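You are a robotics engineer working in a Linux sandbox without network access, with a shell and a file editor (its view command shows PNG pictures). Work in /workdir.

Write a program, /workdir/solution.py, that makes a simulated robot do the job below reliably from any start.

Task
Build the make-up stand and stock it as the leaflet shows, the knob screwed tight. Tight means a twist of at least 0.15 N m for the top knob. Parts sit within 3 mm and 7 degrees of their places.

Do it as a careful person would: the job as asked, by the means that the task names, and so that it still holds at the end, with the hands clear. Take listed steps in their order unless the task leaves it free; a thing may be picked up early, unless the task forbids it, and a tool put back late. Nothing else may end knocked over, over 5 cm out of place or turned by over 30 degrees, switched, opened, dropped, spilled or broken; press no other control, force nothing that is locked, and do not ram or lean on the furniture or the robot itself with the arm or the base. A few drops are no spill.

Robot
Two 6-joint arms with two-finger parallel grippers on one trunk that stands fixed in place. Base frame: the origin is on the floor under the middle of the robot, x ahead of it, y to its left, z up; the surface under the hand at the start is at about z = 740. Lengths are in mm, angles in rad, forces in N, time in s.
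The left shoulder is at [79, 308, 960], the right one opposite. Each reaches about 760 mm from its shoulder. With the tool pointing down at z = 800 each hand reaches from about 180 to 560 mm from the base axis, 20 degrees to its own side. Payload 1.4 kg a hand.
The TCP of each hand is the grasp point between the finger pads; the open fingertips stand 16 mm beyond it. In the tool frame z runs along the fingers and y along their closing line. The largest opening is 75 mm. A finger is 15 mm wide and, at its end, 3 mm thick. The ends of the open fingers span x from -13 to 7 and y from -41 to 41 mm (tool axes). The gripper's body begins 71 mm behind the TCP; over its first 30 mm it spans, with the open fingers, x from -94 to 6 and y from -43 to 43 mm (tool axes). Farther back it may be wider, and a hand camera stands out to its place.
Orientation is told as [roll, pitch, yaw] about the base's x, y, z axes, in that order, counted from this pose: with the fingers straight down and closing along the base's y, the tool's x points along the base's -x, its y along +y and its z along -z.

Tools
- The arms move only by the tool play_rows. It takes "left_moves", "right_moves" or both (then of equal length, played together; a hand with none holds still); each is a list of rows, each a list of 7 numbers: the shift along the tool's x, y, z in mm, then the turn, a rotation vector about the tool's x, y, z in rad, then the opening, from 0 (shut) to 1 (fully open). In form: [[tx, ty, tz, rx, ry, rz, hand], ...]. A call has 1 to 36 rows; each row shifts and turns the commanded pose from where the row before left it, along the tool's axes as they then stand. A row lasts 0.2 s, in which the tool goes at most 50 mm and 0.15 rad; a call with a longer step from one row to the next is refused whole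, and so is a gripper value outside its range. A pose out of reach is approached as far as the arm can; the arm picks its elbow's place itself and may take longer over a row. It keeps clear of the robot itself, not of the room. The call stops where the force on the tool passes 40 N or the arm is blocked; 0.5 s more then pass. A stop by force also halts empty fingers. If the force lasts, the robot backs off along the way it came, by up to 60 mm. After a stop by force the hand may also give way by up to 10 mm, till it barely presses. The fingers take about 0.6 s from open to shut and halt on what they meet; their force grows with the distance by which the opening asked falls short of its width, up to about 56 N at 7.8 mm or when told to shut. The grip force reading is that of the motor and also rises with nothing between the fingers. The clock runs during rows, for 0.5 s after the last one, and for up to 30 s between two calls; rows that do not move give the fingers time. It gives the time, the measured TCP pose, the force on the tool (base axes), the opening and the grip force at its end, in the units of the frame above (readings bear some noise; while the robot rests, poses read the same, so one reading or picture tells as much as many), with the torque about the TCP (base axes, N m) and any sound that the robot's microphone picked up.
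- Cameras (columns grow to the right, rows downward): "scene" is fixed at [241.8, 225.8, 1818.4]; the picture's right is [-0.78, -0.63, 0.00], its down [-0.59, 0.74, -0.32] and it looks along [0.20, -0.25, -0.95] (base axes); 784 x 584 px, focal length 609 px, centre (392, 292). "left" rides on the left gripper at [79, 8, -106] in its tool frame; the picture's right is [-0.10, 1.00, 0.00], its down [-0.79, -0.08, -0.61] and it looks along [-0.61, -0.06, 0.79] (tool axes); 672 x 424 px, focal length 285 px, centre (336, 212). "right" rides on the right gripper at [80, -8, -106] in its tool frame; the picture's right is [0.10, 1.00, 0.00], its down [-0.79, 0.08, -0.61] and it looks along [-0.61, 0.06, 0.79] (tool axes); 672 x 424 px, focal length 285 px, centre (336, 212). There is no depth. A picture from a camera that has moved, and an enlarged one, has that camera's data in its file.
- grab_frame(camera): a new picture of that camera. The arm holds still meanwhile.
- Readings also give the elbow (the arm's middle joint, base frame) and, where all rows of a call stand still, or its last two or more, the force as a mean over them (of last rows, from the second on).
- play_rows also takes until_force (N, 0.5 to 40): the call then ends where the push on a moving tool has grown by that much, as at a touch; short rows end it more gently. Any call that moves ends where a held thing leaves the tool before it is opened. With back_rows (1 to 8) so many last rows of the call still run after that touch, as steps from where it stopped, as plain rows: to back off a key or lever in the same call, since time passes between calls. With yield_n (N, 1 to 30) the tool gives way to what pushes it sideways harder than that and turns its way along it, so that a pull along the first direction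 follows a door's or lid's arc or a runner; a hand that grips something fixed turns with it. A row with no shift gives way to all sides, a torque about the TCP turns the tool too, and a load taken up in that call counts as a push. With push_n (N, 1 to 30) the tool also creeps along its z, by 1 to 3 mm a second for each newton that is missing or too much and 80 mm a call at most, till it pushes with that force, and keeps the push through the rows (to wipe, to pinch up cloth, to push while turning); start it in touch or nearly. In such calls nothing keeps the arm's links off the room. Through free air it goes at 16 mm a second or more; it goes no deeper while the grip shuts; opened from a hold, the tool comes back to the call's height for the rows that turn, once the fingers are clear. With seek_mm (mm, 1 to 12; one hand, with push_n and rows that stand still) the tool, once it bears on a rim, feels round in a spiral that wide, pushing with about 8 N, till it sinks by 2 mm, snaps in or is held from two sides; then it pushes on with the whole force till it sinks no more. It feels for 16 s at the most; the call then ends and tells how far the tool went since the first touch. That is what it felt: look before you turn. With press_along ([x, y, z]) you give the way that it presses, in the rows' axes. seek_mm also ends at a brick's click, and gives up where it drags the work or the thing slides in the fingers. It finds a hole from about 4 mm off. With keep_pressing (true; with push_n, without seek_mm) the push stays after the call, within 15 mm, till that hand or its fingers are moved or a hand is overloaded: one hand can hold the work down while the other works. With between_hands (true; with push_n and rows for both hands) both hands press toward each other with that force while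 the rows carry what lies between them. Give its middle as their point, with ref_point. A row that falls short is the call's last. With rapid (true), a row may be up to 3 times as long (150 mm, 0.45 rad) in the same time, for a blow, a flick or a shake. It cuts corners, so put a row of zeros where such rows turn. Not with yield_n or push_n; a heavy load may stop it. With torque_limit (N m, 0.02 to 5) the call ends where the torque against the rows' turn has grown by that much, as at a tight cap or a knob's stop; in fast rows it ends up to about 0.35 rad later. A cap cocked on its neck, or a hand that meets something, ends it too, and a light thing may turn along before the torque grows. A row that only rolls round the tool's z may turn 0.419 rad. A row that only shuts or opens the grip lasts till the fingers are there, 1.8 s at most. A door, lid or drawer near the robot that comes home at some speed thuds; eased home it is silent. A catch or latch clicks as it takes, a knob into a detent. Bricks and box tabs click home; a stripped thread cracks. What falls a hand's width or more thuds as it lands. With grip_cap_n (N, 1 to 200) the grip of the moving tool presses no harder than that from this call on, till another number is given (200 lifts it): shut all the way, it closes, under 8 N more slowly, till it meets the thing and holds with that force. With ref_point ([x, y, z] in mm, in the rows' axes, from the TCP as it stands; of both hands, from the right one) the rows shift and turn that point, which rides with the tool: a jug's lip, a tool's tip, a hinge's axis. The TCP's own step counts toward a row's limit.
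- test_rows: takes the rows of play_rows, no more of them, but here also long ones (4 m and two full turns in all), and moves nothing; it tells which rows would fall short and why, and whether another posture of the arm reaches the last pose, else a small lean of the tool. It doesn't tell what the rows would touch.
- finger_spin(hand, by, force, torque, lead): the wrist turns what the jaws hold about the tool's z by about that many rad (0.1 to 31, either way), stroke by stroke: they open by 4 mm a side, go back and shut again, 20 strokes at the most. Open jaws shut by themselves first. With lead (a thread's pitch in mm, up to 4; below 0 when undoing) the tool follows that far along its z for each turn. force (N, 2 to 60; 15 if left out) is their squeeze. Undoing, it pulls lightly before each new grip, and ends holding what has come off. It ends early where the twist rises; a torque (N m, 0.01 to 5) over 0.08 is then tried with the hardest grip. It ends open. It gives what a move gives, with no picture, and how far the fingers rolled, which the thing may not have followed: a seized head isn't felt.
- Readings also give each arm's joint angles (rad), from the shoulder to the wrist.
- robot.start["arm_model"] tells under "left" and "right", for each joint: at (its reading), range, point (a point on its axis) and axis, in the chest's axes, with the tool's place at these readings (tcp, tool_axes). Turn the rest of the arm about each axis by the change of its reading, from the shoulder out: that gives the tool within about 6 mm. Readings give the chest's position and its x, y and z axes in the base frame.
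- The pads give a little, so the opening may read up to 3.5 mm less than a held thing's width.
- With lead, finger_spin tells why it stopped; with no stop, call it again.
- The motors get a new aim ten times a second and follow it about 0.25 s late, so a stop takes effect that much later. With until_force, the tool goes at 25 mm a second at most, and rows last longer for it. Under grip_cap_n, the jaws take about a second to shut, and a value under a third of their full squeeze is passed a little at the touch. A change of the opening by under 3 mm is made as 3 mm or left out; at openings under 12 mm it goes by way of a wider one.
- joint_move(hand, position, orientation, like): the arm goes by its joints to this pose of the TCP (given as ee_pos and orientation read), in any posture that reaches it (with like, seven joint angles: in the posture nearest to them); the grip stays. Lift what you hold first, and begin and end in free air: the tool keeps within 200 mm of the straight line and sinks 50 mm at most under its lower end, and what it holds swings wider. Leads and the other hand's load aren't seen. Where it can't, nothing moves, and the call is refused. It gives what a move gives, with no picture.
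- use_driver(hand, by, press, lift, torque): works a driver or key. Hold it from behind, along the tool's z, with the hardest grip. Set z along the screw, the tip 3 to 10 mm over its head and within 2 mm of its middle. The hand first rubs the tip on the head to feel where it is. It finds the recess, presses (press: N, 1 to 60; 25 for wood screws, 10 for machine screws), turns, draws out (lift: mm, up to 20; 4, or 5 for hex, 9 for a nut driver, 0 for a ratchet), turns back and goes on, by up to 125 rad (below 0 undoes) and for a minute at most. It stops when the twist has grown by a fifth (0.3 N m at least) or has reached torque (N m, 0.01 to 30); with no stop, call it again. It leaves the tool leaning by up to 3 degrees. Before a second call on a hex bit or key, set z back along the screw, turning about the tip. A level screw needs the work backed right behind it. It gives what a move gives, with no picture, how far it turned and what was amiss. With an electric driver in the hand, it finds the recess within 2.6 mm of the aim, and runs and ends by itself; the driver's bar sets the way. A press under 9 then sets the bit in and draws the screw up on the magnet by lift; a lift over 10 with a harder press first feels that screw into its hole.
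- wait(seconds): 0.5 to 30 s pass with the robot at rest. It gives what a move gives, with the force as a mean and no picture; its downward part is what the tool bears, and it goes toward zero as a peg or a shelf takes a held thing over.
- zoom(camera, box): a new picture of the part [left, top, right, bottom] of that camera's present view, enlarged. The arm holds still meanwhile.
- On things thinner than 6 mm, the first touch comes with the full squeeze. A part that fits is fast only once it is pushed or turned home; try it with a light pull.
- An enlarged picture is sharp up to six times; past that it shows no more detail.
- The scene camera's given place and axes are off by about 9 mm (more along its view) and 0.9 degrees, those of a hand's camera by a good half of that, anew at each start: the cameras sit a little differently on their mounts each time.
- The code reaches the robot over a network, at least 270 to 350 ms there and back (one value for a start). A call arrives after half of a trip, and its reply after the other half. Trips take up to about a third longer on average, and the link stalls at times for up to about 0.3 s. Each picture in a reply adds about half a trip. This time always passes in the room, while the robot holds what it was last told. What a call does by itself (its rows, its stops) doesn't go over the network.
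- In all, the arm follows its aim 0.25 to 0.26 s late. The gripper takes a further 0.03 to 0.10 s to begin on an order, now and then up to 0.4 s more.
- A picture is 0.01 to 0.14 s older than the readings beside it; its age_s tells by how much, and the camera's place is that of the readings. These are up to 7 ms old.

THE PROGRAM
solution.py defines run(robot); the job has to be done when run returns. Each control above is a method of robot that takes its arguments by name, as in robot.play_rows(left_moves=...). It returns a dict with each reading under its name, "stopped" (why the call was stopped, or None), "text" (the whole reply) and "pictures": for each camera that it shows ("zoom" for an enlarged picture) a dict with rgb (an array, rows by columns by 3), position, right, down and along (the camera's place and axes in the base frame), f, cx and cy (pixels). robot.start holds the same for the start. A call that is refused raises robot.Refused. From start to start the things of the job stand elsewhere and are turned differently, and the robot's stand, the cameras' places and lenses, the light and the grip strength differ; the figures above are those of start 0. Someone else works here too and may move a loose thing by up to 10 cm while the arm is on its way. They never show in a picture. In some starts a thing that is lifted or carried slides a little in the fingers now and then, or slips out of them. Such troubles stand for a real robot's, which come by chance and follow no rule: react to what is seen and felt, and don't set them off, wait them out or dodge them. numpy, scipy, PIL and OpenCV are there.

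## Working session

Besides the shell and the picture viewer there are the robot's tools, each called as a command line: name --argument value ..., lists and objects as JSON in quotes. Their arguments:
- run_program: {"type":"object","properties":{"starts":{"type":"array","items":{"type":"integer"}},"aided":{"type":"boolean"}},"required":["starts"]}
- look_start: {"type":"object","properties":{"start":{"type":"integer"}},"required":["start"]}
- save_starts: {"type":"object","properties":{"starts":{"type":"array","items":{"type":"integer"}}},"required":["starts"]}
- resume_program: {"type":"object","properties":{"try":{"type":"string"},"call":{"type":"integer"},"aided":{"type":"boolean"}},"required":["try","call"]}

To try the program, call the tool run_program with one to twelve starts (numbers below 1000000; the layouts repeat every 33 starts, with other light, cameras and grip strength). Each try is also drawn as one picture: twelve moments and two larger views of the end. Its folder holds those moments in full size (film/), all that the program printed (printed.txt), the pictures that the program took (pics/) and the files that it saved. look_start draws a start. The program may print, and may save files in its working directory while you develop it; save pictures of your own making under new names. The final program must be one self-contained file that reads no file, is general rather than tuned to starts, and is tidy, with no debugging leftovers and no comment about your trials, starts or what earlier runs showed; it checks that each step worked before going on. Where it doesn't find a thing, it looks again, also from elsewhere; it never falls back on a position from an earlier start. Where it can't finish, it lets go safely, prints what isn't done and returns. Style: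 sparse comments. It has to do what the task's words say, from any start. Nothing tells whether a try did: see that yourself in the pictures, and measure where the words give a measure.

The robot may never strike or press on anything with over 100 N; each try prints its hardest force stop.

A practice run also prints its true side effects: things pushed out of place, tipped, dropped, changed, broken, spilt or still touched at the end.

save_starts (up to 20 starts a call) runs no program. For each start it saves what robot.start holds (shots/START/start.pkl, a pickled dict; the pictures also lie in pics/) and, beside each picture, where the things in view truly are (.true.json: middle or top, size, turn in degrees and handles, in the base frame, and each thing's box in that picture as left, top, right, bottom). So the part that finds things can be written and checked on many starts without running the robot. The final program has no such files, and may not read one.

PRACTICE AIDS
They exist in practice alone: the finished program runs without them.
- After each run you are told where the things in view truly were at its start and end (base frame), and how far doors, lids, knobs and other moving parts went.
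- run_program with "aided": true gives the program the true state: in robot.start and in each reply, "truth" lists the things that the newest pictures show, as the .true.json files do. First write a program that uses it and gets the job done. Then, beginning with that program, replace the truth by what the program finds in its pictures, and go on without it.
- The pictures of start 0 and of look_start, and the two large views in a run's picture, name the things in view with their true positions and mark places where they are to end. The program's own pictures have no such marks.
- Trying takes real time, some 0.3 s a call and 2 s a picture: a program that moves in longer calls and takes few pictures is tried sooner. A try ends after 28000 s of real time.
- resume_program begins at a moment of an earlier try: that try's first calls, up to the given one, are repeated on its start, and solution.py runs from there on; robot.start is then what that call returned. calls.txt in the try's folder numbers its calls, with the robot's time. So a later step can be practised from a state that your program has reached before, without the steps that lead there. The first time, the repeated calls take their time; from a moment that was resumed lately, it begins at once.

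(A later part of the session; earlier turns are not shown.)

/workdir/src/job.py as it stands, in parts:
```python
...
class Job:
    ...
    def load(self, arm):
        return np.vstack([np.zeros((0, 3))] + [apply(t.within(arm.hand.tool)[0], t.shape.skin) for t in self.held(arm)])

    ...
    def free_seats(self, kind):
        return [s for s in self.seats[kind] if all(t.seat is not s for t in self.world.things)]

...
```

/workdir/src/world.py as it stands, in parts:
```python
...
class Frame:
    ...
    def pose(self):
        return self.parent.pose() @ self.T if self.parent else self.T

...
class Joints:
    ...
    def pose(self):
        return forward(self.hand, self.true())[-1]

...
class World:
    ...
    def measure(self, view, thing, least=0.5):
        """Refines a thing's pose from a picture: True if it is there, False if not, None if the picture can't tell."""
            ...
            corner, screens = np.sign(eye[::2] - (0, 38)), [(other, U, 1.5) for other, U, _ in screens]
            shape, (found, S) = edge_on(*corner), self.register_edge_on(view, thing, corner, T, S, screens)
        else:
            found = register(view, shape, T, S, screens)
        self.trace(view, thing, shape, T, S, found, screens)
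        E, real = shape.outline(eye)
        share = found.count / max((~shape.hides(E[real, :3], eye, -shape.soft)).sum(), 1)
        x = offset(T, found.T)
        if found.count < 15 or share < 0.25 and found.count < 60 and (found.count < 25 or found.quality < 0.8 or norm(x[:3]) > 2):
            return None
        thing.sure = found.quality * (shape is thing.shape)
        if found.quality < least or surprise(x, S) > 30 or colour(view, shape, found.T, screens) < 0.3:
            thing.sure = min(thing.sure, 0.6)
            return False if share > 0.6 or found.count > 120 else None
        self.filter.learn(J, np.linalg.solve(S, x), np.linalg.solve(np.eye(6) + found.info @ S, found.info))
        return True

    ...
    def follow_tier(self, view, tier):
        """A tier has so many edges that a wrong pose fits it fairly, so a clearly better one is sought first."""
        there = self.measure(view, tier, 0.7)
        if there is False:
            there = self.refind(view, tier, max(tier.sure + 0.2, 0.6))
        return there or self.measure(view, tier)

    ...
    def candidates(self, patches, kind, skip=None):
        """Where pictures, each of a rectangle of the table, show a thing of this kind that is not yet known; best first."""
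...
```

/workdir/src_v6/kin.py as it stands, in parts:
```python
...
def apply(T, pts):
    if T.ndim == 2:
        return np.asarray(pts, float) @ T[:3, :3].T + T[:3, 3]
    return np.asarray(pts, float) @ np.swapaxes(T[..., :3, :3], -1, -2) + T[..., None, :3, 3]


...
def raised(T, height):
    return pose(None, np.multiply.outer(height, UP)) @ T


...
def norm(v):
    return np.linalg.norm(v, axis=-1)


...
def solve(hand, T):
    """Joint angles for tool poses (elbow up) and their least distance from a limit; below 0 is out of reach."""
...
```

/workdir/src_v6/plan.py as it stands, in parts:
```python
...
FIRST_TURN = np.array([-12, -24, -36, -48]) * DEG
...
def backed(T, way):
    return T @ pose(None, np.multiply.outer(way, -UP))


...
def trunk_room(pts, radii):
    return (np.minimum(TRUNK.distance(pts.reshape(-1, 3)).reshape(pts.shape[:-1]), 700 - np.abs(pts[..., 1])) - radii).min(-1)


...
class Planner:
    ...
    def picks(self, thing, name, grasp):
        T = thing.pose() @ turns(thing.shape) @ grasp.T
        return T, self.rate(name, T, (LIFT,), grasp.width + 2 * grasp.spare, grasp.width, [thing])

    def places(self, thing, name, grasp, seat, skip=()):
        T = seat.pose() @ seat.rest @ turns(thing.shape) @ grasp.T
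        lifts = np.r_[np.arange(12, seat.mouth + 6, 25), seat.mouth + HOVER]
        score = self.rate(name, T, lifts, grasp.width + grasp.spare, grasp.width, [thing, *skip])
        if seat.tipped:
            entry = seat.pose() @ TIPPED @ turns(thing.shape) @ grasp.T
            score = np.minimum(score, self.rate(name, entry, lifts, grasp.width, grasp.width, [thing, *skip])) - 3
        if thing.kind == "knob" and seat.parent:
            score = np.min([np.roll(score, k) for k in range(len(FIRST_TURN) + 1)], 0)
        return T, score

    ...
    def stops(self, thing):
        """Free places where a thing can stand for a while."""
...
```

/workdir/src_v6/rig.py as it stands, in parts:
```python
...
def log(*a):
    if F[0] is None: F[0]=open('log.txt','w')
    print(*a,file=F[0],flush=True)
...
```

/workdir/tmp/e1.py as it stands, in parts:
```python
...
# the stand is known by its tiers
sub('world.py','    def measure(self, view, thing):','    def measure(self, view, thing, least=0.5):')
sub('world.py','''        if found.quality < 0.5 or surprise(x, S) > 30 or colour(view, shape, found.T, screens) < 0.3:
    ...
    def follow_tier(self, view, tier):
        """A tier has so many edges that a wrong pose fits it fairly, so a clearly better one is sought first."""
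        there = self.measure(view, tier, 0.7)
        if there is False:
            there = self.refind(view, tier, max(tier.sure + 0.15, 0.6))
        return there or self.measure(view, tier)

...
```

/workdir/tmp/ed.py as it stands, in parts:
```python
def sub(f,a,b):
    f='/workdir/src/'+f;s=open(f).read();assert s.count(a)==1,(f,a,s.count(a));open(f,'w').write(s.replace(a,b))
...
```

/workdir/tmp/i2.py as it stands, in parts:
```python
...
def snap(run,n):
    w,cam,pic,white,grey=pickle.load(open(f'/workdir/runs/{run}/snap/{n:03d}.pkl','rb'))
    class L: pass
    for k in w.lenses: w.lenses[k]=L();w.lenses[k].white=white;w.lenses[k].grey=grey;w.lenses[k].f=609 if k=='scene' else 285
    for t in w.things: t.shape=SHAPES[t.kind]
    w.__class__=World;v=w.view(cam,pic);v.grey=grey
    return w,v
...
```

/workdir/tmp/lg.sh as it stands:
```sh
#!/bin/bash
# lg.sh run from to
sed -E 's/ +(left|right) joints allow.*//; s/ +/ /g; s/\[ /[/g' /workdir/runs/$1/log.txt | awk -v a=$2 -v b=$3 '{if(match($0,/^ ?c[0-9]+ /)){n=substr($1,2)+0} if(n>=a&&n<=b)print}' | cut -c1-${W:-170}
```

```bash
cd /workdir; PYTHONPATH=tmp python - <<'E'
from ed import *
sub('world.py','there = self.measure(view, tier, 0.7)','there = self.measure(view, tier, 0.62)')
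sub('world.py','max(tier.sure + 0.2, 0.6)','max(tier.sure + 0.15, 0.6)')
E
cd tmp; cat > w5.py <<'E'
from i2 import *
import time,re
class W(World):
    def trace(s,view,thing,*a):
        if isinstance(thing,str) and thing=='base': s.q.append('%.2f/%.1f'%a[:2])
for run in sys.argv[1:]:
    old=re.findall(r'\?bas:([\d./]+)',open(f'/workdir/runs/{run}/log.txt').read())[:3]
    pat=[];t=time.time()
    for n,y in zip((2,3,4,5),(-450,-150,150,450)):
        w,v=snap(run,n);pat.append((v,(230,y-170),(830,y+170)))
    w.__class__=W;w.q=[]
    for p in pat: p[0].eye=w.eyes['scene']
    c=w.candidates(pat,'base');true=dict(pickle.load(open(f'/workdir/runs/{run}/lay.pkl','rb')))
    print(run,old,'new',sorted(w.q)[::-1][:3],[np.round((v.eye.pose()@T)[:2,3]) for _,v,T in c],'%.0fs'%(time.time()-t))
E
(OMP_NUM_THREADS=1 python w5.py 034_start{5,17,33,41,36,13} 033_start{3,2,7} 023_start{1,12} & OMP_NUM_THREADS=1 python w5.py 034_start{42,40,48,51,37,43} 032_start{47,16} 033_start11 024_start19; wait) 2>&1 | cut -c1-200
```

```text
034_start42 ['0.77/1.0/0.43', '0.78/1.0/0.42'] new ['0.81/1.0', '0.76/1.0', '0.42/0.0'] [array([471.,  -3.])] 1s
034_start40 ['0.76/1.0/0.42', '0.72/1.0/0.42', '0.47/0.8/0.33'] new ['0.70/1.0', '0.50/0.8', '0.32/0.0'] [array([509., 102.])] 1s
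034_start48 ['0.76/1.0/0.47', '0.59/0.8/0.34', '0.60/1.0/0.31'] new ['0.79/1.0', '0.77/1.0', '0.63/1.0'] [array([503., 157.])] 1s
034_start51 ['0.80/1.0/0.48'] new ['0.76/1.0', '0.36/0.7', '0.33/0.0'] [array([554.,  70.])] 1s
034_start37 ['0.77/1.0/0.44', '0.81/1.0/0.44'] new ['0.76/1.0', '0.69/1.0', '0.32/0.0'] [array([581.,   3.])] 1s
034_start43 ['0.71/1.0/0.50', '0.62/0.5/0.26', '0.59/1.0/0.26'] new ['0.78/1.0', '0.49/0.8', '0.32/0.1'] [array([499.,  81.])] 2s
032_start47 ['0.84/1.0/0.49', '0.57/0.8/0.29'] new ['0.80/1.0', '0.78/1.0', '0.49/0.8'] [array([502.,  26.])] 1s
032_start16 ['0.76/1.0/0.51'] new ['0.78/1.0', '0.35/0.1', '0.28/0.1'] [array([451.,  71.])] 1s
033_start11 ['0.77/1.0/0.46', '0.54/1.0/0.32', '0.50/0.7/0.28'] new ['0.78/1.0', '0.78/1.0', '0.69/1.0'] [array([459., -18.])] 1s
024_start19 ['0.83/1.0/0.53'] new ['0.84/1.0', '0.81/1.0', '0.43/0.8'] [array([500., 101.])] 1s
034_start5 ['0.74/1.0/0.43', '0.52/0.8/0.33', '0.48/1.0/0.29'] new ['0.75/1.0', '0.72/0.9', '0.56/0.8'] [array([555., 124.])] 1s
034_start17 ['0.80/1.0/0.50'] new ['0.79/1.0', '0.70/0.8', '0.36/0.4'] [array([439., -23.])] 1s
034_start33 ['0.76/1.0/0.53', '0.65/0.9/0.33', '0.47/0.8/0.25'] new ['0.82/1.0', '0.78/1.0', '0.78/1.0'] [array([495.,  -5.])] 1s
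034_start41 ['0.86/1.0/0.50'] new ['0.82/1.0', '0.79/1.0', '0.60/0.8'] [array([420.,  22.])] 1s
034_start36 ['0.81/1.0/0.46', '0.53/0.8/0.32', '0.44/0.8/0.22'] new ['0.81/1.0', '0.79/1.0', '0.74/1.0'] [array([553.,  28.])] 1s
034_start13 ['0.81/1.0/0.48'] new ['0.74/1.0', '0.46/0.8', '0.28/0.0'] [array([416.,  80.])] 1s
033_start3 ['0.79/1.0/0.46', '0.75/1.0/0.42', '0.75/1.0/0.46'] new ['0.80/1.0', '0.77/1.0', '0.76/1.0'] [array([560.,  25.])] 2s
033_start2 ['0.77/1.0/0.45'] new ['0.72/1.0', '0.53/0.8', '0.44/0.5'] [array([517., -53.])] 1s
033_start7 ['0.64/1.0/0.37', '0.78/1.0/0.48'] new ['0.80/1.0', '0.70/1.0', '0.35/0.2'] [array([502.,  28.])] 1s
023_start1 ['0.47/0.6/0.25', '0.82/1.0/0.53', '0.77/1.0/0.43'] new ['0.82/1.0', '0.80/1.0', '0.69/0.5'] [array([509.,  90.]), array([576., 292.])] 2s
023_start12 ['0.80/0.5/0.44'] new ['0.80/0.5', '0.38/0.6', '0.30/0.0'] [array([533.,  24.])] 1s
```

```bash
cd /workdir; W=150 tmp/lg.sh 034_start43 218 268 | grep -v "^ c" | head -50; python tmp/sm.py 034_start5 | grep -n knob | cut -c1-220
```

```text
 p91 left f285 rac:0.85/40/s1/d2.4 pan*:1.00/48/s0/d0.4 jar:0.80/71/s12/d3.5 var:0.69/16/s0/d0.6
## c219 t366 look True False [-1.4 7.1 22.8] [1.6 0.2 0.9]
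 p92 left f453 rac:0.82/40/s1/d3.3 pan*:1.00/48/s0/d0.2
## c222 t371 look True False [0.1 2.2 17.8] [0.1 0.1 -0. ]
 p93 left f452 rac:0.82/40/s1/d2.6 pan*:1.00/48/s0/d0.1
## c224 t373 look True False [-0.1 1.3 17.1] [-0. 0.1 -0.1]
 p94 left f453 rac:0.82/40/s0/d2.2 pan*:1.00/48/s0/d0.1
## c226 t376 look True False [-0.3 -0.5 18. ] [-0.1 0.1 -0.1]
 p95 left f452 rac:0.82/40/s2/d2.9 pan*:1.00/48/s0/d0.1
## c228 t378 look True False [-0.3 -0.7 11.6] [-0.3 0. -0.1]
## c228 t378 again
 p96 left f452 rac:0.82/40/s0/d2.4 pan*:1.00/48/s0/d0.1
## c232 t385 look True False [1.3 2.3 16.9] [0.3 0.1 0.1]
 p97 left f453 rac:0.81/32/s0/d1.2 pan*:1.00/48/s0/d0.1
## c235 t390 look True True [0.2 0.9 15.2] [0.4 0.1 -0.6]
 p98 left f453 rac:0.84/37/s1/d1.0 pan*:1.00/48/s0/d0.1
## c237 t392 look True True [0.2 -0.2 12.4] [-0.3 -0.2 -0.6]
## c237 t392 again
 p99 left f452 rac:0.82/40/s0/d1.0 pan*:1.00/48/s0/d0.1
## c240 t397 look True True [-0.9 0.4 20.4] [0.1 -0.2 -0.3]
 p100 left f453 rac:0.81/32/s0/d0.8 pan*:1.00/39/s0/d0.1
## c242 t400 look True True [-1.3 -0.7 12.5] [-0. -0.3 -0.3]
## c242 t400 again
 p101 left f452 rac:0.82/40/s0/d1.7 pan*:1.00/48/s0/d0.2
## c245 t405 look True True [-0.7 1. 19.5] [0.3 -0.2 -0.1]
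 p102 left f452 rac:0.82/40/s0/d1.2 pan*:1.00/48/s0/d0.1
## c247 t407 look True True [-0.3 -1.5 12.8] [0.1 -0.2 -0.1]
## c247 t407 again
 p103 left f452 rac:0.81/31/s0/d1.1 pan*:1.00/48/s0/d0.1
## c250 t412 look True True [0.5 2.7 19.1] [0. 0. 0.4]
 p104 left f452 rac:0.82/40/s0/d1.3 pan*:1.00/48/s0/d0.0
## c252 t415 look True True [1.6 -1.7 19.3] [-0.1 -0. 0.4]
 p105 left f455 rac:0.80/30/s0/d1.3 pan*:1.00/48/s0/d0.0
## c254 t417 look True True [0.5 2.3 17.2] [0.3 0.1 0.4]
 p106 left f452 rac:0.82/40/s0/d0.8 pan*:1.00/48/s0/d0.0
## c256 t420 look True True [1. -1.1 19.8] [0.1 0.1 0.4]
 p107 left f452 rac:0.81/32/s0/d0.6 pan*:1.00/48/s0/d0.0
## c258 t422 look True True [-0.5 1.1 17.9] [0.1 0.2 0.3]
 p108 left f459 rac:0.80/30/s0/d1.1 pan*:1.00/34/s0/d0.1
## c260 t425 look True True [-0.5 -0.9 12.8] [-0.3 0.1 0.2]
## c260 t425 again
 p109 left f452 rac:0.76/50/s0/d1.0 pan*:1.00/48/s0/d0.1
## c263 t430 look True True [-0.5 -0. 21.2] [-0.1 0. 0. ]
 p110 left f453 rac:0.84/38/s0/d1.2 pan*:1.00/35/s0/d0.1
## c265 t432 look True True [-0.8 1.7 8.2] [0.4 0.1 0.3]
 p111 left f285 rac:0.87/125/s3/d1.6 pan:1.00/50/s0/d0.2
## c269 t438 put [0.3 0.7 0.6] [0.2 -0.5 -0.3]
CHECKPOINT 269 real 813
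 p112 scene f716 rac:0.91/187/s1/d3.2 sma:0.98/523/s0/d1.7 bas:0.99/71/s0/d0.2 kno:0.98/46/s0/d0.3 jar:0.86/95/s0/d0.8 jar:0.80/95/s0/d0.4 jar:0.82/96
## c270 t438 MOVE panel [499. 469.] left lean 0 score 31 to [484.5 161.4 757.7]
21:c956 t1668 knob l54:26 looks 17 blind 2 nostand 3 gr 2 Fz 7 blocked blocked blocked blocked TROUBLE it does not go on put [ 0.6 -8.3 0. ] [-0. 0. 0.2]
22:c1032 t1830 knob l25:35 looks 5 blind 0 nostand 0 gr 1 Fz 6 put [-1.4 0.7 8.3] [ 0. 0.2 -46.7] 7.3 7.0 6.6 6.1 5.7 5.2 4.8 4.4 3.9 3.4 2.9 2.5 2.0 1.5 1.0 0.6 0.2/-30.5/0.33 0.1/-44.3/0.56 0.1 0.3
```

```bash
cd /workdir; PYTHONPATH=tmp python - <<'E'
from ed import *
sub('world.py','norm(x[:3]) > 2):','norm(x[:3]) > 3.5):')
E
W=135 tmp/lg.sh 034_start5 964 1000; python tmp/sm.py 034_start{17,33,41,36,42,40,48,51,37} 033_start{2,3,7,9,10,11,17} | grep knob | cut -c1-110
```

```text
 c964 t1688 play l n1 [703.3 150.7 762.9] F [-11.2 1.6 2.5] tz -0.02 gap 28.1 58.2 
## c964 t1688 gap 28.1 of 28
 c965 t1690 play l n6 [705.2 151.1 786.5] F [12.5 -2.1 -2.4] tz -0.07 gap 28.1 58.2 
 p389 left f799 kno*:0.97/40/s2/d0.6
 c967 t1694 play l n12 [521. 110.7 908.5] F [-0.4 -0.1 3.1] tz -0.08 gap 28.1 57.4 
 p390 left f285 sma:0.87/403/s2/d1.2 bas:0.92/25/s0/d0.1 kno*:1.00/39/s0/d0.2
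## c968 t1694 look True True [-1. -2.2 26. ] [0.1 0.9 -1. ]
 c969 t1697 play l n6 [521.6 112.9 899.5] F [-1.4 0.5 1.6] tz -0.09 gap 28.1 57.5 
 p391 left f627 sma:0.74/391/s2/d1.0 bas:0.64/25/s0/d0.1 kno*:1.00/40/s0/d0.1
## c970 t1697 look True True [-1.4 -1. 16.7] [-0.1 -0.1 -0.2]
 c971 t1699 play l n6 [523.6 113.3 899.6] F [-0.5 -0.4 1.9] tz -0.1 gap 28.1 58.2 
 p392 left f615 sma:0.73/388/s2/d1.1 bas:0.68/25/s0/d0.2 kno*:1.00/40/s0/d0.1
## c972 t1699 look True True [0.3 -0. 16.8] [-0. -0.1 -0.1]
 c973 t1702 play l n5 [524.7 113.9 892.7] F [-2.9 0.5 4.6] tz -0.06 gap 28.1 58.0 
 c974 t1707 play l n21 [527.1 115.6 892.2] F [-6.6 0.7 0.8] tz 0.09 gap 27.8 58.0 
 p393 left f673 sma:0.73/363/s4/d1.4 kno*:0.70/37/s5/d2.3
## c975 t1707 look True True [3.4 1.1 12.3] [-0.4 0.4 -46.7]
## c975 t1707 blocked
 c976 t1712 play l n21 [526.8 112.1 891.8] F [-6.3 3.9 2.2] tz -0.05 gap 27.8 57.9 
 c977 t1715 play l n7 [525.8 112.2 900.9] F [0.2 0.4 1.8] tz -0.09 gap 27.8 58.2 
 c978 t1717 play l n6 [521.9 115.4 896.4] F [0.7 -0.3 2.4] tz 0.0 gap 27.8 58.0 
 c979 t1719 play l n7 [525.4 113.9 897.6] F [0.2 -0.4 3. ] tz 0.02 gap 27.8 58.3 
 p394 left f616 sma:0.71/377/s3/d1.6 bas:0.68/25/s0/d0.1 kno*:0.59/37/s1/d0.9
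## c980 t1719 look True True [-0. 2. 16.6] [-0.3 0.9 0.3]
 c981 t1721 play l n6 [524.4 112. 896.9] F [0.2 -0.2 4. ] tz 0.01 gap 27.8 57.5 
 p395 left f622 sma:0.66/381/s2/d1.0 bas:0.68/25/s0/d0.1 kno*:0.62/37/s0/d0.5
## c982 t1721 look True True [0.2 0. 16. ] [-0.5 0.2 0.1]
 c983 t1724 play l n5 [525.8 111. 891. ] F [-1.5 0.4 5.1] tz -0.03 gap 27.8 57.2 
 c984 t1730 play l n27 [528.5 111.5 891.5] F [-5.7 4.8 1.1] tz -0.05 gap 28.1 57.6 
 c985 t1735 play l n21 [526.9 115. 891.6] F [-6.2 0.9 0.5] tz 0.13 gap 28.1 58.2 
 p396 left f663 sma:0.69/366/s1/d1.3 kno*:0.54/37/s1/d0.8
## c986 t1735 look True True [3.7 0.4 12.8] [0.7 -0.9 -47.4]
## c986 t1735 blocked
 c987 t1741 play l n21 [529.2 110.5 892. ] F [-5. 3.9 0.5] tz -0.07 gap 28.1 58.2 
 c988 t1743 play l n7 [524.3 111.8 897.6] F [-0.2 -0.5 0.8] tz -0.07 gap 28.1 58.1 
 c989 t1745 play l n6 [524.5 113.3 897.2] F [-0.5 -0.1 2.6] tz -0.04 gap 28.1 58.0 
 p397 left f623 sma:0.66/377/s1/d1.2 bas:0.68/25/s0/d0.1 kno*:0.57/37/s0/d0.1
## c990 t1745 look True True [-0.7 1.2 17.4] [-0.2 0.2 -0.3]
 c991 t1748 play l n6 [524.5 110.7 896.8] F [0.2 0.4 2.9] tz -0.07 gap 28.1 57.8 
 p398 left f625 sma:0.66/374/s3/d2.0 bas:0.72/25/s0/d0.2 kno*:0.57/37/s0/d0.1
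## c992 t1748 look True True [0.7 0. 16.8] [-0.2 0.1 -0. ]
 c993 t1750 play l n5 [527.3 110.5 891.4] F [0.6 1. 4.5] tz -0.07 gap 28.1 57.8 
 c994 t1756 play l n27 [529.4 112.5 891.5] F [-4.9 4.5 1.5] tz -0.01 gap 28.1 57.0 
 c995 t1761 play l n21 [528.9 114.1 890.4] F [-5.6 0.5 1.7] tz 0.06 gap 28.1 57.5 
 p399 left f667 sma:0.70/359/s2/d1.5 kno*:0.46/37/s7/d2.3 kno*:0.46/37/s7/d2.3 kno*:0.91/32/s5/d6.4 kno*:0.91/32/s1/d5.9
## c996 t1761 look False True [5.9 0.7 12.2] [0.5 -1.9 -47. ]
## c996 t1761 blocked
 c997 t1768 play l n21 [527.8 111.2 890.4] F [-5.7 4.6 0.2] tz -0.08 gap 28.1 57.5 
 c998 t1770 play l n7 [526.4 111. 899.3] F [1.2 0.6 2.6] tz -0.11 gap 28.1 57.6 
 c999 t1772 play l n6 [523.5 113. 895.8] F [-1.3 1.2 2.5] tz -0.05 gap 28.1 57.5 
 p400 left f645 sma:0.69/367/s5/d2.3 bas:0.68/25/s2/d0.6 kno*:0.54/37/s0/d0.3 kno*:0.54/37/s0/d0.3 kno*:0.82/33/s6/d6.3 kno*:0.82/33/s1
## c1000 t1772 look False True [-1.3 1.7 16. ] [0.1 -0.2 0.2]
c341 t599 knob r42:34 looks 4 blind 0 nostand 0 gr 1 Fz 8 put [-0.4 -0.4 7.7] [ 0. 0.4 -45.8] 7.5 7.2 6.7 6.2 
c365 t673 knob r34:35 looks 3 blind 0 nostand 0 gr 1 Fz 8 put [ 0.4 -0.5 7.8] [ -0.1 -0. -46.5] 7.4 7.1 6.8 6.
c309 t549 knob r34:34 looks 3 blind 0 nostand 0 gr 2 Fz 8 put [-0.4 -0.6 7.9] [ 0. -0.1 -46.1] 7.5 7.2 6.8 6.4
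c404 t720 knob r25:34 looks 5 blind 0 nostand 0 gr 1 Fz 8 put [ 0.4 -1.2 8.5] [ -0.3 0. -46.3] 7.8 7.7 7.5 7.1
c404 t706 knob r25:35 looks 3 blind 0 nostand 0 gr 2 Fz 7 put [-0.9 -0.3 8.6] [ -0.3 0.1 -46.3] 7.9 7.5 7.2 6.
c494 t847 knob r15:36 looks 5 blind 0 nostand 0 gr 1 Fz 7 put [-0.5 0.6 8.5] [ 0.2 0.1 -46.2] 8.1 7.7 7.2 6.8 
c731 t1198 knob r34:35 looks 4 blind 0 nostand 0 gr 1 Fz 7 put [ 0.6 -0.7 8.6] [ -0.1 0. -47.3] 8.1 7.7 7.1 6.
c1288 t2336 knob r49:32 looks 5 blind 0 nostand 0 gr 2 Fz 9 put [ 0.7 -0.7 7.2] [ 0.5 1.7 -46.5] 7.4 7.2 6.8 6
c409 t706 knob r57:17 looks 2 blind 0 nostand 2 gr 1 Fz 4 put [1. 1. 0.] [ 0. -0. 0.6]
c426 t745 knob l25:35 looks 0 blind 0 nostand 0 gr 0 Fz 2
c430 t758 knob r34:35 looks 5 blind 0 nostand 0 gr 1 Fz 8 put [0.2 0.2 8. ] [ 0.3 -0. -46.3] 7.9 7.7 7.3 6.9 6
c305 t570 knob r42:33 looks 3 blind 0 nostand 0 gr 2 Fz 8 put [0.3 0.1 7.9] [ -0.3 -0.2 -46.7] 7.9 7.7 7.3 6.8
c380 t690 knob r25:34 looks 3 blind 0 nostand 0 gr 1 Fz 8 put [ 0.6 -1.2 8.5] [ -0.5 -0.2 -46.1] 8.0 8.0 7.6 7
c423 t700 knob r15:36 looks 3 blind 0 nostand 0 gr 1 Fz 8 put [-0.1 -0.7 8.5] [ -0.7 0.7 -46.2] 8.4 8.3 7.9 7.
c332 t584 knob r25:35 looks 3 blind 0 nostand 0 gr 1 Fz 7 put [-0.6 0.2 8.5] [ 0. 0.2 -46. ] 8.1 7.9 7.6 7.3 6
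c359 t596 knob r49:32 looks 4 blind 0 nostand 0 gr 2 Fz 6 put [ 0.7 -0.5 7.4] [ -1.7 -0.2 -47.4] 7.7 7.5 7.1 6
c309 t525 knob r15:36 looks 3 blind 0 nostand 0 gr 1 Fz 8 put [-0.5 -0.2 8.1] [ -0.4 0.5 -46.3] 7.7 7.2 6.7 6.
c483 t839 knob r42:34 looks 3 blind 0 nostand 0 gr 2 Fz 7 put [ 0.1 -0.1 7.5] [ -0.1 0.4 -46.5] 7.4 7.2 6.8 6.
```

```bash
cd /workdir; PYTHONPATH=tmp python - <<'E'
from ed import *
sub('plan.py','''for k in range(len(FIRST_TURN) + 1)], 0)
''','''for k in range(len(FIRST_TURN) + 1)], 0) - 4
''')
E
python tmp/build.py tmp/full.py; cat solution.py; python - <<'E'
import ast,builtins,sys
src=open('/workdir/tmp/full.py').read();t=ast.parse(src)
defined=set(dir(builtins))
for n in ast.walk(t):
    if isinstance(n,(ast.FunctionDef,ast.ClassDef)): defined.add(n.name)
    if isinstance(n,ast.arg): defined.add(n.arg)
    if isinstance(n,ast.Name) and isinstance(n.ctx,ast.Store): defined.add(n.id)
    if isinstance(n,ast.alias): defined.add(n.asname or n.name)
    if isinstance(n,ast.ExceptHandler) and n.name: defined.add(n.name)
print({n.id for n in ast.walk(t) if isinstance(n,ast.Name) and n.id not in defined})
E
```

```text
dups []
2535 lines; long: [218, 580, 1219, 1282, 1371, 1636, 1670, 1696, 1706, 1759, 1822, 2065, 2202, 2233]
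import sys;sys.path.insert(0,'/workdir/src')
from rig import *
def body(j):
    j.build();j.finish()
def run(robot): start(robot,body)
set()
```

run_program --starts '[13,43,5,51,48,40,37,14]'

```text
start 13: the program ran to its end; ended at 490 s after 283 calls; force stops 0; side effects: none; picture: runs/036_start13/film.png
truly, at the start (base frame, mm): large tier middle [425.0, 258.0, 750.0], turned 173.0 degrees; small tier middle [390.0, -151.0, 753.0], turned -77.0 degrees; divider panel middle [343.0, 410.0, 786.0], turned -90.0 degrees; night cream jar middle [230.0, 442.0, 759.0], turned -159.0 degrees; nail varnish bottle middle [495.0, 13.0, 774.0], turned -88.0 degrees; navy lipstick middle [514.0, -200.0, 776.0], turned 152.0 degrees; divider panel middle [381.0, 410.0, 786.0], turned -90.0 degrees; night cream jar middle [365.0, 499.0, 759.0], turned 149.0 degrees; nail varnish bottle middle [233.0, -336.0, 774.0], turned 56.0 degrees; navy lipstick middle [522.0, -71.0, 776.0], turned 3.0 degrees; divider panel middle [419.0, 410.0, 786.0], turned -90.0 degrees; night cream jar middle [234.0, -114.0, 759.0], turned -164.0 degrees; nail varnish bottle middle [265.0, -169.0, 774.0], turned 0.0 degrees; navy lipstick middle [521.0, -292.0, 776.0], turned -14.0 degrees; divider panel middle [457.0, 410.0, 786.0], turned -90.0 degrees; night cream jar middle [527.0, 73.0, 759.0], turned -62.0 degrees
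truly, at the end (base frame, mm): large tier middle [390.0, 50.0, 764.0], turned 88.0 degrees; small tier middle [390.0, -151.0, 753.0], turned -77.0 degrees; divider panel middle [342.0, 51.0, 796.0], turned 178.0 degrees; night cream jar middle [230.0, 442.0, 759.0], turned -159.0 degrees; nail varnish bottle middle [495.0, 13.0, 774.0], turned -88.0 degrees; navy lipstick middle [514.0, -200.0, 776.0], turned 152.0 degrees; divider panel middle [439.0, 48.0, 796.0], turned 178.0 degrees; night cream jar middle [429.0, 10.0, 777.0], turned 66.0 degrees; nail varnish bottle middle [233.0, -336.0, 774.0], turned 56.0 degrees; navy lipstick middle [522.0, -71.0, 776.0], turned 3.0 degrees; divider panel middle [389.0, 2.0, 796.0], turned 88.0 degrees; night cream jar middle [351.0, 11.0, 777.0], turned 131.0 degrees; nail varnish bottle middle [265.0, -169.0, 774.0], turned 0.0 degrees; navy lipstick middle [521.0, -292.0, 776.0], turned -14.0 degrees; divider panel middle [392.0, 99.0, 796.0], turned 88.0 degrees; night cream jar middle [353.0, 90.0, 777.0], turned -50.0 degrees
ile "solution.py", line 4, in body
    j.build();j.finish()
    ~~~~~~~^^
  File "/workdir/src/job.py", line 666, in build
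    raise Trouble(f"{kind}: {trouble}")
arm.Trouble: jar: it is out of reach

missing [] seated 8 real 891 283 127

start 43: the program ran to its end; ended at 1421 s after 748 calls; force stops 0; side effects: none; picture: runs/036_start43/film.png
truly, at the start (base frame, mm): large tier middle [544.0, 306.0, 750.0], turned -84.0 degrees; small tier middle [533.0, -121.0, 753.0], turned -90.0 degrees; divider panel middle [515.0, 453.0, 786.0], turned -87.0 degrees; night cream jar middle [479.0, 542.0, 759.0], turned 127.0 degrees; nail varnish bottle middle [383.0, 274.0, 774.0], turned -123.0 degrees; navy lipstick middle [329.0, 78.0, 776.0], turned 167.0 degrees; divider panel middle [553.0, 455.0, 786.0], turned -87.0 degrees; night cream jar middle [404.0, 476.0, 759.0], turned 147.0 degrees; nail varnish bottle middle [635.0, 111.0, 774.0], turned 134.0 degrees; divider panel middle [591.0, 458.0, 786.0], turned -87.0 degrees; night cream jar middle [350.0, 341.0, 759.0], turned -73.0 degrees; nail varnish bottle middle [324.0, 196.0, 774.0], turned -8.0 degrees; navy lipstick middle [365.0, -195.0, 776.0], turned -57.0 degrees; divider panel middle [629.0, 460.0, 786.0], turned -87.0 degrees; night cream jar middle [357.0, -15.0, 759.0], turned 73.0 degrees; nail varnish bottle middle [437.0, -342.0, 774.0], turned 45.0 degrees
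truly, at the end (base frame, mm): large tier middle [440.0, 67.0, 764.0], turned -176.0 degrees; small tier middle [440.0, 67.0, 847.0], turned -85.0 degrees; divider panel middle [437.0, 114.0, 796.0], turned 94.0 degrees; nail varnish bottle middle [435.0, 121.0, 872.0], turned -135.0 degrees; navy lipstick middle [474.0, 108.0, 874.0], turned -165.0 degrees; divider panel middle [443.0, 20.0, 796.0], turned 94.0 degrees; night cream jar middle [404.0, 25.0, 777.0], turned -10.0 degrees; nail varnish bottle middle [494.0, 72.0, 872.0], turned 139.0 degrees; navy lipstick middle [399.0, 101.0, 874.0], turned -126.0 degrees; divider panel middle [392.0, 63.0, 796.0], turned 4.0 degrees; night cream jar middle [483.0, 32.0, 777.0], turned -124.0 degrees; nail varnish bottle middle [388.0, 63.0, 872.0], turned 11.0 degrees; navy lipstick middle [406.0, 27.0, 874.0], turned -30.0 degrees; night cream jar middle [397.0, 102.0, 777.0], turned -15.0 degrees; nail varnish bottle middle [445.0, 14.0, 872.0], turned 80.0 degrees; navy lipstick middle [480.0, 33.0, 874.0], turned -160.0 degrees
The stand is built and stocked, and its knob is tight.
missing [] seated 19 real 2527 748 275

start 5: the program ran to its end; ended at 1427 s after 777 calls; force stops 0; side effects: none; picture: runs/036_start5/film.png
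truly, at the start (base frame, mm): large tier middle [565.0, 327.0, 750.0], turned -88.0 degrees; small tier middle [646.0, -75.0, 753.0], turned -79.0 degrees; divider panel middle [486.0, 477.0, 786.0], turned -92.0 degrees; night cream jar middle [660.0, 506.0, 759.0], turned 32.0 degrees; nail varnish bottle middle [452.0, -169.0, 774.0], turned 47.0 degrees; navy lipstick middle [420.0, -270.0, 776.0], turned 101.0 degrees; divider panel middle [524.0, 476.0, 786.0], turned -92.0 degrees; night cream jar middle [405.0, 306.0, 759.0], turned -26.0 degrees; nail varnish bottle middle [393.0, 178.0, 774.0], turned -153.0 degrees; navy lipstick middle [509.0, -361.0, 776.0], turned -99.0 degrees; divider panel middle [562.0, 474.0, 786.0], turned -92.0 degrees; night cream jar middle [709.0, 241.0, 759.0], turned -100.0 degrees; nail varnish bottle middle [441.0, 29.0, 774.0], turned 159.0 degrees; navy lipstick middle [610.0, -339.0, 776.0], turned 54.0 degrees; divider panel middle [600.0, 473.0, 786.0], turned -92.0 degrees; night cream jar middle [408.0, 404.0, 759.0], turned -158.0 degrees
truly, at the end (base frame, mm): large tier middle [529.0, 97.0, 764.0], turned -54.0 degrees; small tier middle [529.0, 96.0, 847.0], turned -54.0 degrees; divider panel middle [567.0, 125.0, 796.0], turned -144.0 degrees; night cream jar middle [538.0, 152.0, 777.0], turned -112.0 degrees; nail varnish bottle middle [560.0, 54.0, 872.0], turned 77.0 degrees; navy lipstick middle [521.0, 44.0, 874.0], turned 146.0 degrees; divider panel middle [501.0, 136.0, 796.0], turned 126.0 degrees; nail varnish bottle middle [497.0, 139.0, 872.0], turned -159.0 degrees; navy lipstick middle [580.0, 88.0, 874.0], turned -46.0 degrees; divider panel middle [490.0, 69.0, 796.0], turned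 -144.0 degrees; night cream jar middle [473.0, 105.0, 777.0], turned -109.0 degrees; nail varnish bottle middle [487.0, 65.0, 872.0], turned 141.0 degrees; navy lipstick middle [475.0, 104.0, 874.0], turned 81.0 degrees; nail varnish bottle middle [572.0, 128.0, 872.0], turned 79.0 degrees; navy lipstick middle [537.0, 148.0, 874.0], turned -175.0 degrees; top knob middle [528.0, 96.0, 875.0], turned -159.0 degrees
The stand is built and stocked, and its knob is tight.
missing [] seated 19 real 2467 777 278

start 51: the program ran to its end; ended at 1446 s after 730 calls; force stops 0; side effects: none; picture: runs/036_start51/film.png
truly, at the start (base frame, mm): large tier middle [615.0, 321.0, 750.0], turned -90.0 degrees; small tier middle [621.0, -65.0, 753.0], turned -100.0 degrees; divider panel middle [472.0, 499.0, 786.0], turned -81.0 degrees; night cream jar middle [481.0, 359.0, 759.0], turned -126.0 degrees; nail varnish bottle middle [430.0, -21.0, 774.0], turned -49.0 degrees; navy lipstick middle [418.0, -153.0, 776.0], turned -155.0 degrees; divider panel middle [509.0, 505.0, 786.0], turned -81.0 degrees; night cream jar middle [443.0, 263.0, 759.0], turned -119.0 degrees; nail varnish bottle middle [680.0, 62.0, 774.0], turned -2.0 degrees; navy lipstick middle [475.0, -132.0, 776.0], turned 71.0 degrees; divider panel middle [547.0, 511.0, 786.0], turned -81.0 degrees; night cream jar middle [382.0, 338.0, 759.0], turned 54.0 degrees; nail varnish bottle middle [382.0, 107.0, 774.0], turned 33.0 degrees; navy lipstick middle [494.0, -258.0, 776.0], turned 77.0 degrees; divider panel middle [584.0, 517.0, 786.0], turned -81.0 degrees; night cream jar middle [406.0, 188.0, 759.0], turned 120.0 degrees
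truly, at the end (base frame, mm): large tier middle [527.0, 93.0, 764.0], turned 29.0 degrees; small tier middle [527.0, 93.0, 847.0], turned -60.0 degrees; divider panel middle [483.0, 70.0, 796.0], turned -151.0 degrees; night cream jar middle [512.0, 39.0, 777.0], turned -38.0 degrees; nail varnish bottle middle [554.0, 47.0, 872.0], turned -63.0 degrees; navy lipstick middle [578.0, 80.0, 874.0], turned -111.0 degrees; divider panel middle [504.0, 136.0, 796.0], turned -61.0 degrees; night cream jar middle [472.0, 108.0, 777.0], turned -124.0 degrees; nail varnish bottle middle [573.0, 119.0, 872.0], turned 27.0 degrees; navy lipstick middle [541.0, 145.0, 874.0], turned 110.0 degrees; divider panel middle [550.0, 52.0, 796.0], turned -61.0 degrees; night cream jar middle [542.0, 147.0, 777.0], turned -87.0 degrees; nail varnish bottle middle [481.0, 66.0, 872.0], turned 75.0 degrees; navy lipstick middle [513.0, 42.0, 874.0], turned 116.0 degrees; night cream jar middle [580.0, 78.0, 777.0], turned -147.0 degrees; nail varnish bottle middle [500.0, 139.0, 872.0], turned -73.0 degrees
The stand is built and stocked, and its knob is tight.
missing [] seated 19 real 2565 730 263

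start 48: the program ran to its end; ended at 1381 s after 704 calls; force stops 0; side effects: none; picture: runs/036_start48/film.png
truly, at the start (base frame, mm): large tier middle [613.0, 278.0, 750.0], turned -90.0 degrees; small tier middle [679.0, -162.0, 753.0], turned -94.0 degrees; divider panel middle [501.0, 448.0, 786.0], turned -89.0 degrees; night cream jar middle [345.0, 361.0, 759.0], turned -17.0 degrees; nail varnish bottle middle [496.0, -13.0, 774.0], turned -72.0 degrees; navy lipstick middle [382.0, -160.0, 776.0], turned -101.0 degrees; divider panel middle [539.0, 449.0, 786.0], turned -89.0 degrees; night cream jar middle [495.0, 560.0, 759.0], turned -59.0 degrees; nail varnish bottle middle [446.0, 230.0, 774.0], turned 34.0 degrees; navy lipstick middle [526.0, -149.0, 776.0], turned 179.0 degrees; divider panel middle [577.0, 449.0, 786.0], turned -89.0 degrees; night cream jar middle [375.0, 481.0, 759.0], turned -43.0 degrees; nail varnish bottle middle [410.0, -85.0, 774.0], turned -11.0 degrees; navy lipstick middle [655.0, 110.0, 776.0], turned -155.0 degrees; divider panel middle [615.0, 450.0, 786.0], turned -89.0 degrees; night cream jar middle [320.0, 133.0, 759.0], turned -88.0 degrees
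truly, at the end (base frame, mm): large tier middle [415.0, 116.0, 764.0], turned 31.0 degrees; small tier middle [415.0, 116.0, 847.0], turned 123.0 degrees; divider panel middle [456.0, 141.0, 796.0], turned -149.0 degrees; night cream jar middle [360.0, 129.0, 777.0], turned 139.0 degrees; nail varnish bottle middle [370.0, 87.0, 872.0], turned -64.0 degrees; navy lipstick middle [425.0, 168.0, 874.0], turned -59.0 degrees; divider panel middle [391.0, 157.0, 796.0], turned -59.0 degrees; nail varnish bottle middle [387.0, 161.0, 872.0], turned 25.0 degrees; navy lipstick middle [403.0, 65.0, 874.0], turned -151.0 degrees; night cream jar middle [427.0, 171.0, 777.0], turned 12.0 degrees; nail varnish bottle middle [444.0, 72.0, 872.0], turned -9.0 degrees; navy lipstick middle [364.0, 127.0, 874.0], turned -131.0 degrees; divider panel middle [374.0, 91.0, 796.0], turned -149.0 degrees; nail varnish bottle middle [460.0, 145.0, 872.0], turned 141.0 degrees; navy lipstick middle [466.0, 105.0, 874.0], turned 155.0 degrees; top knob middle [415.0, 116.0, 875.0], turned 25.0 degrees
The stand is built and stocked, and its knob is tight.
missing [] seated 19 real 2457 704 256

start 40: the program ran to its end; ended at 1413 s after 727 calls; force stops 0; side effects: none; picture: runs/036_start40/film.png
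truly, at the start (base frame, mm): large tier middle [542.0, 238.0, 750.0], turned -88.0 degrees; small tier middle [515.0, -128.0, 753.0], turned -77.0 degrees; divider panel middle [463.0, 388.0, 786.0], turned -77.0 degrees; night cream jar middle [352.0, 416.0, 759.0], turned 125.0 degrees; nail varnish bottle middle [356.0, 151.0, 774.0], turned -54.0 degrees; navy lipstick middle [668.0, 35.0, 776.0], turned 129.0 degrees; divider panel middle [500.0, 396.0, 786.0], turned -77.0 degrees; night cream jar middle [377.0, 277.0, 759.0], turned 1.0 degrees; nail varnish bottle middle [403.0, -319.0, 774.0], turned 17.0 degrees; navy lipstick middle [498.0, -300.0, 776.0], turned -36.0 degrees; divider panel middle [537.0, 405.0, 786.0], turned -77.0 degrees; night cream jar middle [477.0, 491.0, 759.0], turned 155.0 degrees; nail varnish bottle middle [701.0, -189.0, 774.0], turned 108.0 degrees; navy lipstick middle [531.0, -255.0, 776.0], turned -4.0 degrees; divider panel middle [574.0, 413.0, 786.0], turned -77.0 degrees; night cream jar middle [350.0, -37.0, 759.0], turned 137.0 degrees
truly, at the end (base frame, mm): large tier middle [386.0, 13.0, 764.0], turned -152.0 degrees; small tier middle [386.0, 13.0, 847.0], turned -63.0 degrees; divider panel middle [364.0, 55.0, 796.0], turned -62.0 degrees; nail varnish bottle middle [362.0, 59.0, 872.0], turned -92.0 degrees; navy lipstick middle [370.0, -38.0, 874.0], turned 118.0 degrees; divider panel middle [409.0, -29.0, 796.0], turned -61.0 degrees; nail varnish bottle middle [339.0, -12.0, 872.0], turned 56.0 degrees; navy lipstick middle [402.0, 64.0, 874.0], turned 14.0 degrees; divider panel middle [429.0, 35.0, 796.0], turned -152.0 degrees; night cream jar middle [402.0, 66.0, 777.0], turned 48.0 degrees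; nail varnish bottle middle [411.0, -34.0, 872.0], turned 140.0 degrees; navy lipstick middle [437.0, -4.0, 874.0], turned 3.0 degrees; divider panel middle [344.0, -10.0, 796.0], turned 28.0 degrees; night cream jar middle [333.0, 28.0, 777.0], turned 74.0 degrees; nail varnish bottle middle [433.0, 38.0, 872.0], turned -78.0 degrees; navy lipstick middle [336.0, 29.0, 874.0], turned -173.0 degrees
The stand is built and stocked, and its knob is tight.
missing [] seated 19 real 2384 727 275

start 37: the program ran to its end; ended at 1389 s after 703 calls; force stops 0; side effects: none; picture: runs/036_start37/film.png
truly, at the start (base frame, mm): large tier middle [527.0, 138.0, 750.0], turned -82.0 degrees; small tier middle [591.0, -253.0, 753.0], turned -168.0 degrees; divider panel middle [490.0, 338.0, 786.0], turned -89.0 degrees; night cream jar middle [674.0, 213.0, 759.0], turned -87.0 degrees; nail varnish bottle middle [373.0, -35.0, 774.0], turned -27.0 degrees; navy lipstick middle [749.0, -256.0, 776.0], turned -153.0 degrees; divider panel middle [528.0, 339.0, 786.0], turned -89.0 degrees; night cream jar middle [406.0, 327.0, 759.0], turned -140.0 degrees; nail varnish bottle middle [410.0, -125.0, 774.0], turned -81.0 degrees; navy lipstick middle [455.0, -481.0, 776.0], turned 143.0 degrees; divider panel middle [566.0, 340.0, 786.0], turned -89.0 degrees; night cream jar middle [672.0, 278.0, 759.0], turned -21.0 degrees; nail varnish bottle middle [477.0, -425.0, 774.0], turned -33.0 degrees; navy lipstick middle [593.0, -369.0, 776.0], turned -139.0 degrees; divider panel middle [604.0, 341.0, 786.0], turned -89.0 degrees; night cream jar middle [376.0, 83.0, 759.0], turned -23.0 degrees
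truly, at the end (base frame, mm): large tier middle [436.0, 70.0, 764.0], turned -127.0 degrees; small tier middle [436.0, 70.0, 847.0], turned -126.0 degrees; divider panel middle [398.0, 99.0, 796.0], turned 143.0 degrees; night cream jar middle [382.0, 61.0, 777.0], turned -78.0 degrees; nail varnish bottle middle [467.0, 112.0, 872.0], turned -17.0 degrees; navy lipstick middle [488.0, 78.0, 874.0], turned -144.0 degrees; divider panel middle [465.0, 108.0, 796.0], turned 53.0 degrees; nail varnish bottle middle [478.0, 39.0, 872.0], turned -69.0 degrees; navy lipstick middle [383.0, 61.0, 874.0], turned -148.0 degrees; divider panel middle [407.0, 31.0, 796.0], turned -127.0 degrees; night cream jar middle [428.0, 124.0, 777.0], turned -114.0 degrees; nail varnish bottle middle [394.0, 101.0, 872.0], turned 40.0 degrees; navy lipstick middle [428.0, 122.0, 874.0], turned -76.0 degrees; night cream jar middle [444.0, 15.0, 777.0], turned 29.0 degrees; nail varnish bottle middle [404.0, 28.0, 872.0], turned -12.0 degrees; navy lipstick middle [444.0, 17.0, 874.0], turned -144.0 degrees
The stand is built and stocked, and its knob is tight.
missing [] seated 19 real 2443 703 253

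start 14: the program ran to its end; ended at 1272 s after 634 calls; force stops 0; side effects: none; picture: runs/036_start14/film.png
truly, at the start (base frame, mm): large tier middle [564.0, 234.0, 750.0], turned 170.0 degrees; small tier middle [523.0, -115.0, 753.0], turned 179.0 degrees; divider panel middle [375.0, 411.0, 786.0], turned -99.0 degrees; night cream jar middle [628.0, 386.0, 759.0], turned -177.0 degrees; nail varnish bottle middle [660.0, 36.0, 774.0], turned 90.0 degrees; navy lipstick middle [437.0, -312.0, 776.0], turned 9.0 degrees; divider panel middle [412.0, 405.0, 786.0], turned -99.0 degrees; night cream jar middle [376.0, 305.0, 759.0], turned 17.0 degrees; nail varnish bottle middle [388.0, -202.0, 774.0], turned -58.0 degrees; navy lipstick middle [332.0, -222.0, 776.0], turned 14.0 degrees; divider panel middle [450.0, 399.0, 786.0], turned -99.0 degrees; night cream jar middle [387.0, 80.0, 759.0], turned 97.0 degrees; nail varnish bottle middle [483.0, -288.0, 774.0], turned -32.0 degrees; navy lipstick middle [411.0, -153.0, 776.0], turned -46.0 degrees; divider panel middle [487.0, 393.0, 786.0], turned -99.0 degrees; night cream jar middle [384.0, -59.0, 759.0], turned 157.0 degrees
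truly, at the end (base frame, mm): large tier middle [480.0, 54.0, 764.0], turned 79.0 degrees; small tier middle [479.0, 54.0, 847.0], turned -102.0 degrees; divider panel middle [489.0, 101.0, 796.0], turned 79.0 degrees; night cream jar middle [525.0, 85.0, 777.0], turned 26.0 degrees; nail varnish bottle middle [532.0, 42.0, 872.0], turned 113.0 degrees; navy lipstick middle [435.0, 24.0, 874.0], turned 40.0 degrees; night cream jar middle [433.0, 22.0, 777.0], turned -131.0 degrees; nail varnish bottle middle [468.0, 2.0, 872.0], turned -53.0 degrees; navy lipstick middle [451.0, 98.0, 874.0], turned 52.0 degrees; divider panel middle [432.0, 62.0, 796.0], turned -11.0 degrees; night cream jar middle [511.0, 7.0, 777.0], turned -146.0 degrees; nail varnish bottle middle [427.0, 64.0, 872.0], turned 2.0 degrees; navy lipstick middle [523.0, 83.0, 874.0], turned -14.0 degrees; divider panel middle [471.0, 7.0, 796.0], turned 79.0 degrees; night cream jar middle [448.0, 100.0, 777.0], turned 65.0 degrees; nail varnish bottle middle [490.0, 106.0, 872.0], turned 4.0 degrees
The stand is built and stocked, and its knob is tight.
missing [] seated 19 real 2180 634 226
```

```bash
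cd /workdir; python tmp/sm.py 036_start13 | cut -c1-170 | tail -8; ls runs/036_start13/ck | sort -n | tail -5; cat > tmp/w6.py <<'E'
from i2 import *
import glob
n=sorted(int(f.split('/')[-1][:-4]) for f in glob.glob('/workdir/runs/036_start13/ck/*'))[-1]
j,_=pickle.load(open(f'/workdir/runs/036_start13/ck/{n}.pkl','rb'))
t=[t for t in j.world.all('jar') if not t.seat][0];print(t.pose()[:3,3],t.lost)
for k,g in enumerate(GRASPS['jar']):
    T,s=j.plan.picks(t,'left',g)
    st=np.array([backed(T,b) for b in(0,14,30,BACK)]+[raised(T,LIFT)]);q,m=solve('left',st)
    pl=[j.plan.places(t,h,g,s_)[1].max() for s_ in j.free_seats('jar') for h in SIDE]
    print(k,'pick %.0f'%s.max(),'n',(s>-np.inf).sum(),'margin %.2f'%m.min(0).max(),np.degrees(q[0,m.min(0).argmax()]),'trunk %.0f'%trunk_room(apply(st[[0,-2]],HAND_BALLS[:,:3]),HAND_BALLS[:,3]).min(0).max(),np.round(pl))
print(len(j.plan.stops(t)))
E
cd tmp; OMP_NUM_THREADS=1 python w6.py
```

```text
c133 t241 panel l15:33 looks 8 blind 2 nostand 0 gr 1 Fz 4 wedge [ 4.5 -0.1] [ 4.8 -1.1 10.5] put [ 0.5 -1.3 -0.4] [-0.7 0.1 -0.2] confirm 0.93 [ 0.  -0.5  1. ]
c169 t303 panel l15:33 looks 7 blind 4 nostand 0 gr 1 Fz 4 wedge [ 4.5 -0.1] [ 3.3 -0.8 11.2] put [ 0.8 -0.4 0.1] [-0.2 -0.7 -0.4] confirm 0.93 [0.7 0.  0.2]
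c201 t352 jar r42:29 looks 3 blind 0 nostand 0 gr 1 Fz 6 put [-1.9 0.6 0. ] [ 0.1 0. -0.1]
c222 t392 jar l0:32 looks 5 blind 4 nostand 0 gr 2 Fz 5 put [0.5 1.5 0.5] [ 0.3 -1.2 -0. ]
Traceback (most recent call last):
Traceback (most recent call last):
arm.Trouble: jar: it is out of reach
c248 t440 jar l42:32 looks 3 blind 0 nostand 0 gr 2 Fz 10 put [-1.6 -0.5 0.2] [-0. 0. -0.] TROUBLE it is out of reach TROUBLE it is out of reach TROUBLE it is out of reac
221.pkl
247.pkl
266.pkl
273.pkl
278.pkl
[212.2 445.5 740. ] False
0 pick -inf n 0 margin 0.57 [-44.6  17.4 138.3  24.3  90.    4.3] trunk 1 [ 12. -inf]
1 pick -inf n 0 margin 0.38 [-43.8   7.9 149.3  19.9  75.3 -78.6] trunk -10 [-inf -inf]
2 pick -inf n 0 margin 0.36 [-35.4   8.  150.2  19.7 114.9  85. ] trunk -4 [-inf -inf]
3 pick -inf n 0 margin 0.30 [-59.1   7.2 154.1  13.5  56.4 -80.6] trunk 1 [-inf -inf]
4 pick -inf n 0 margin 0.25 [-21.8   9.8 154.8  12.8 131.9  86. ] trunk 6 [-inf -inf]
5 pick -inf n 0 margin 0.17 [-70.7   9.4 161.3  -0.   41.7 -77.6] trunk 19 [ 11. -inf]
6 pick -inf n 0 margin 0.18 [-73.8   8.9 160.5   4.5  40.3 -82.1] trunk 28 [ 12. -inf]
7 pick -inf n 0 margin 0.12 [-10.4  11.4 161.3   2.5 143.9  84.1] trunk 32 [  4. -inf]
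8 pick -inf n 0 margin 0.02 [ -8.   14.2 160.6   3.5 147.   88. ] trunk 33 [-inf -inf]
16
```

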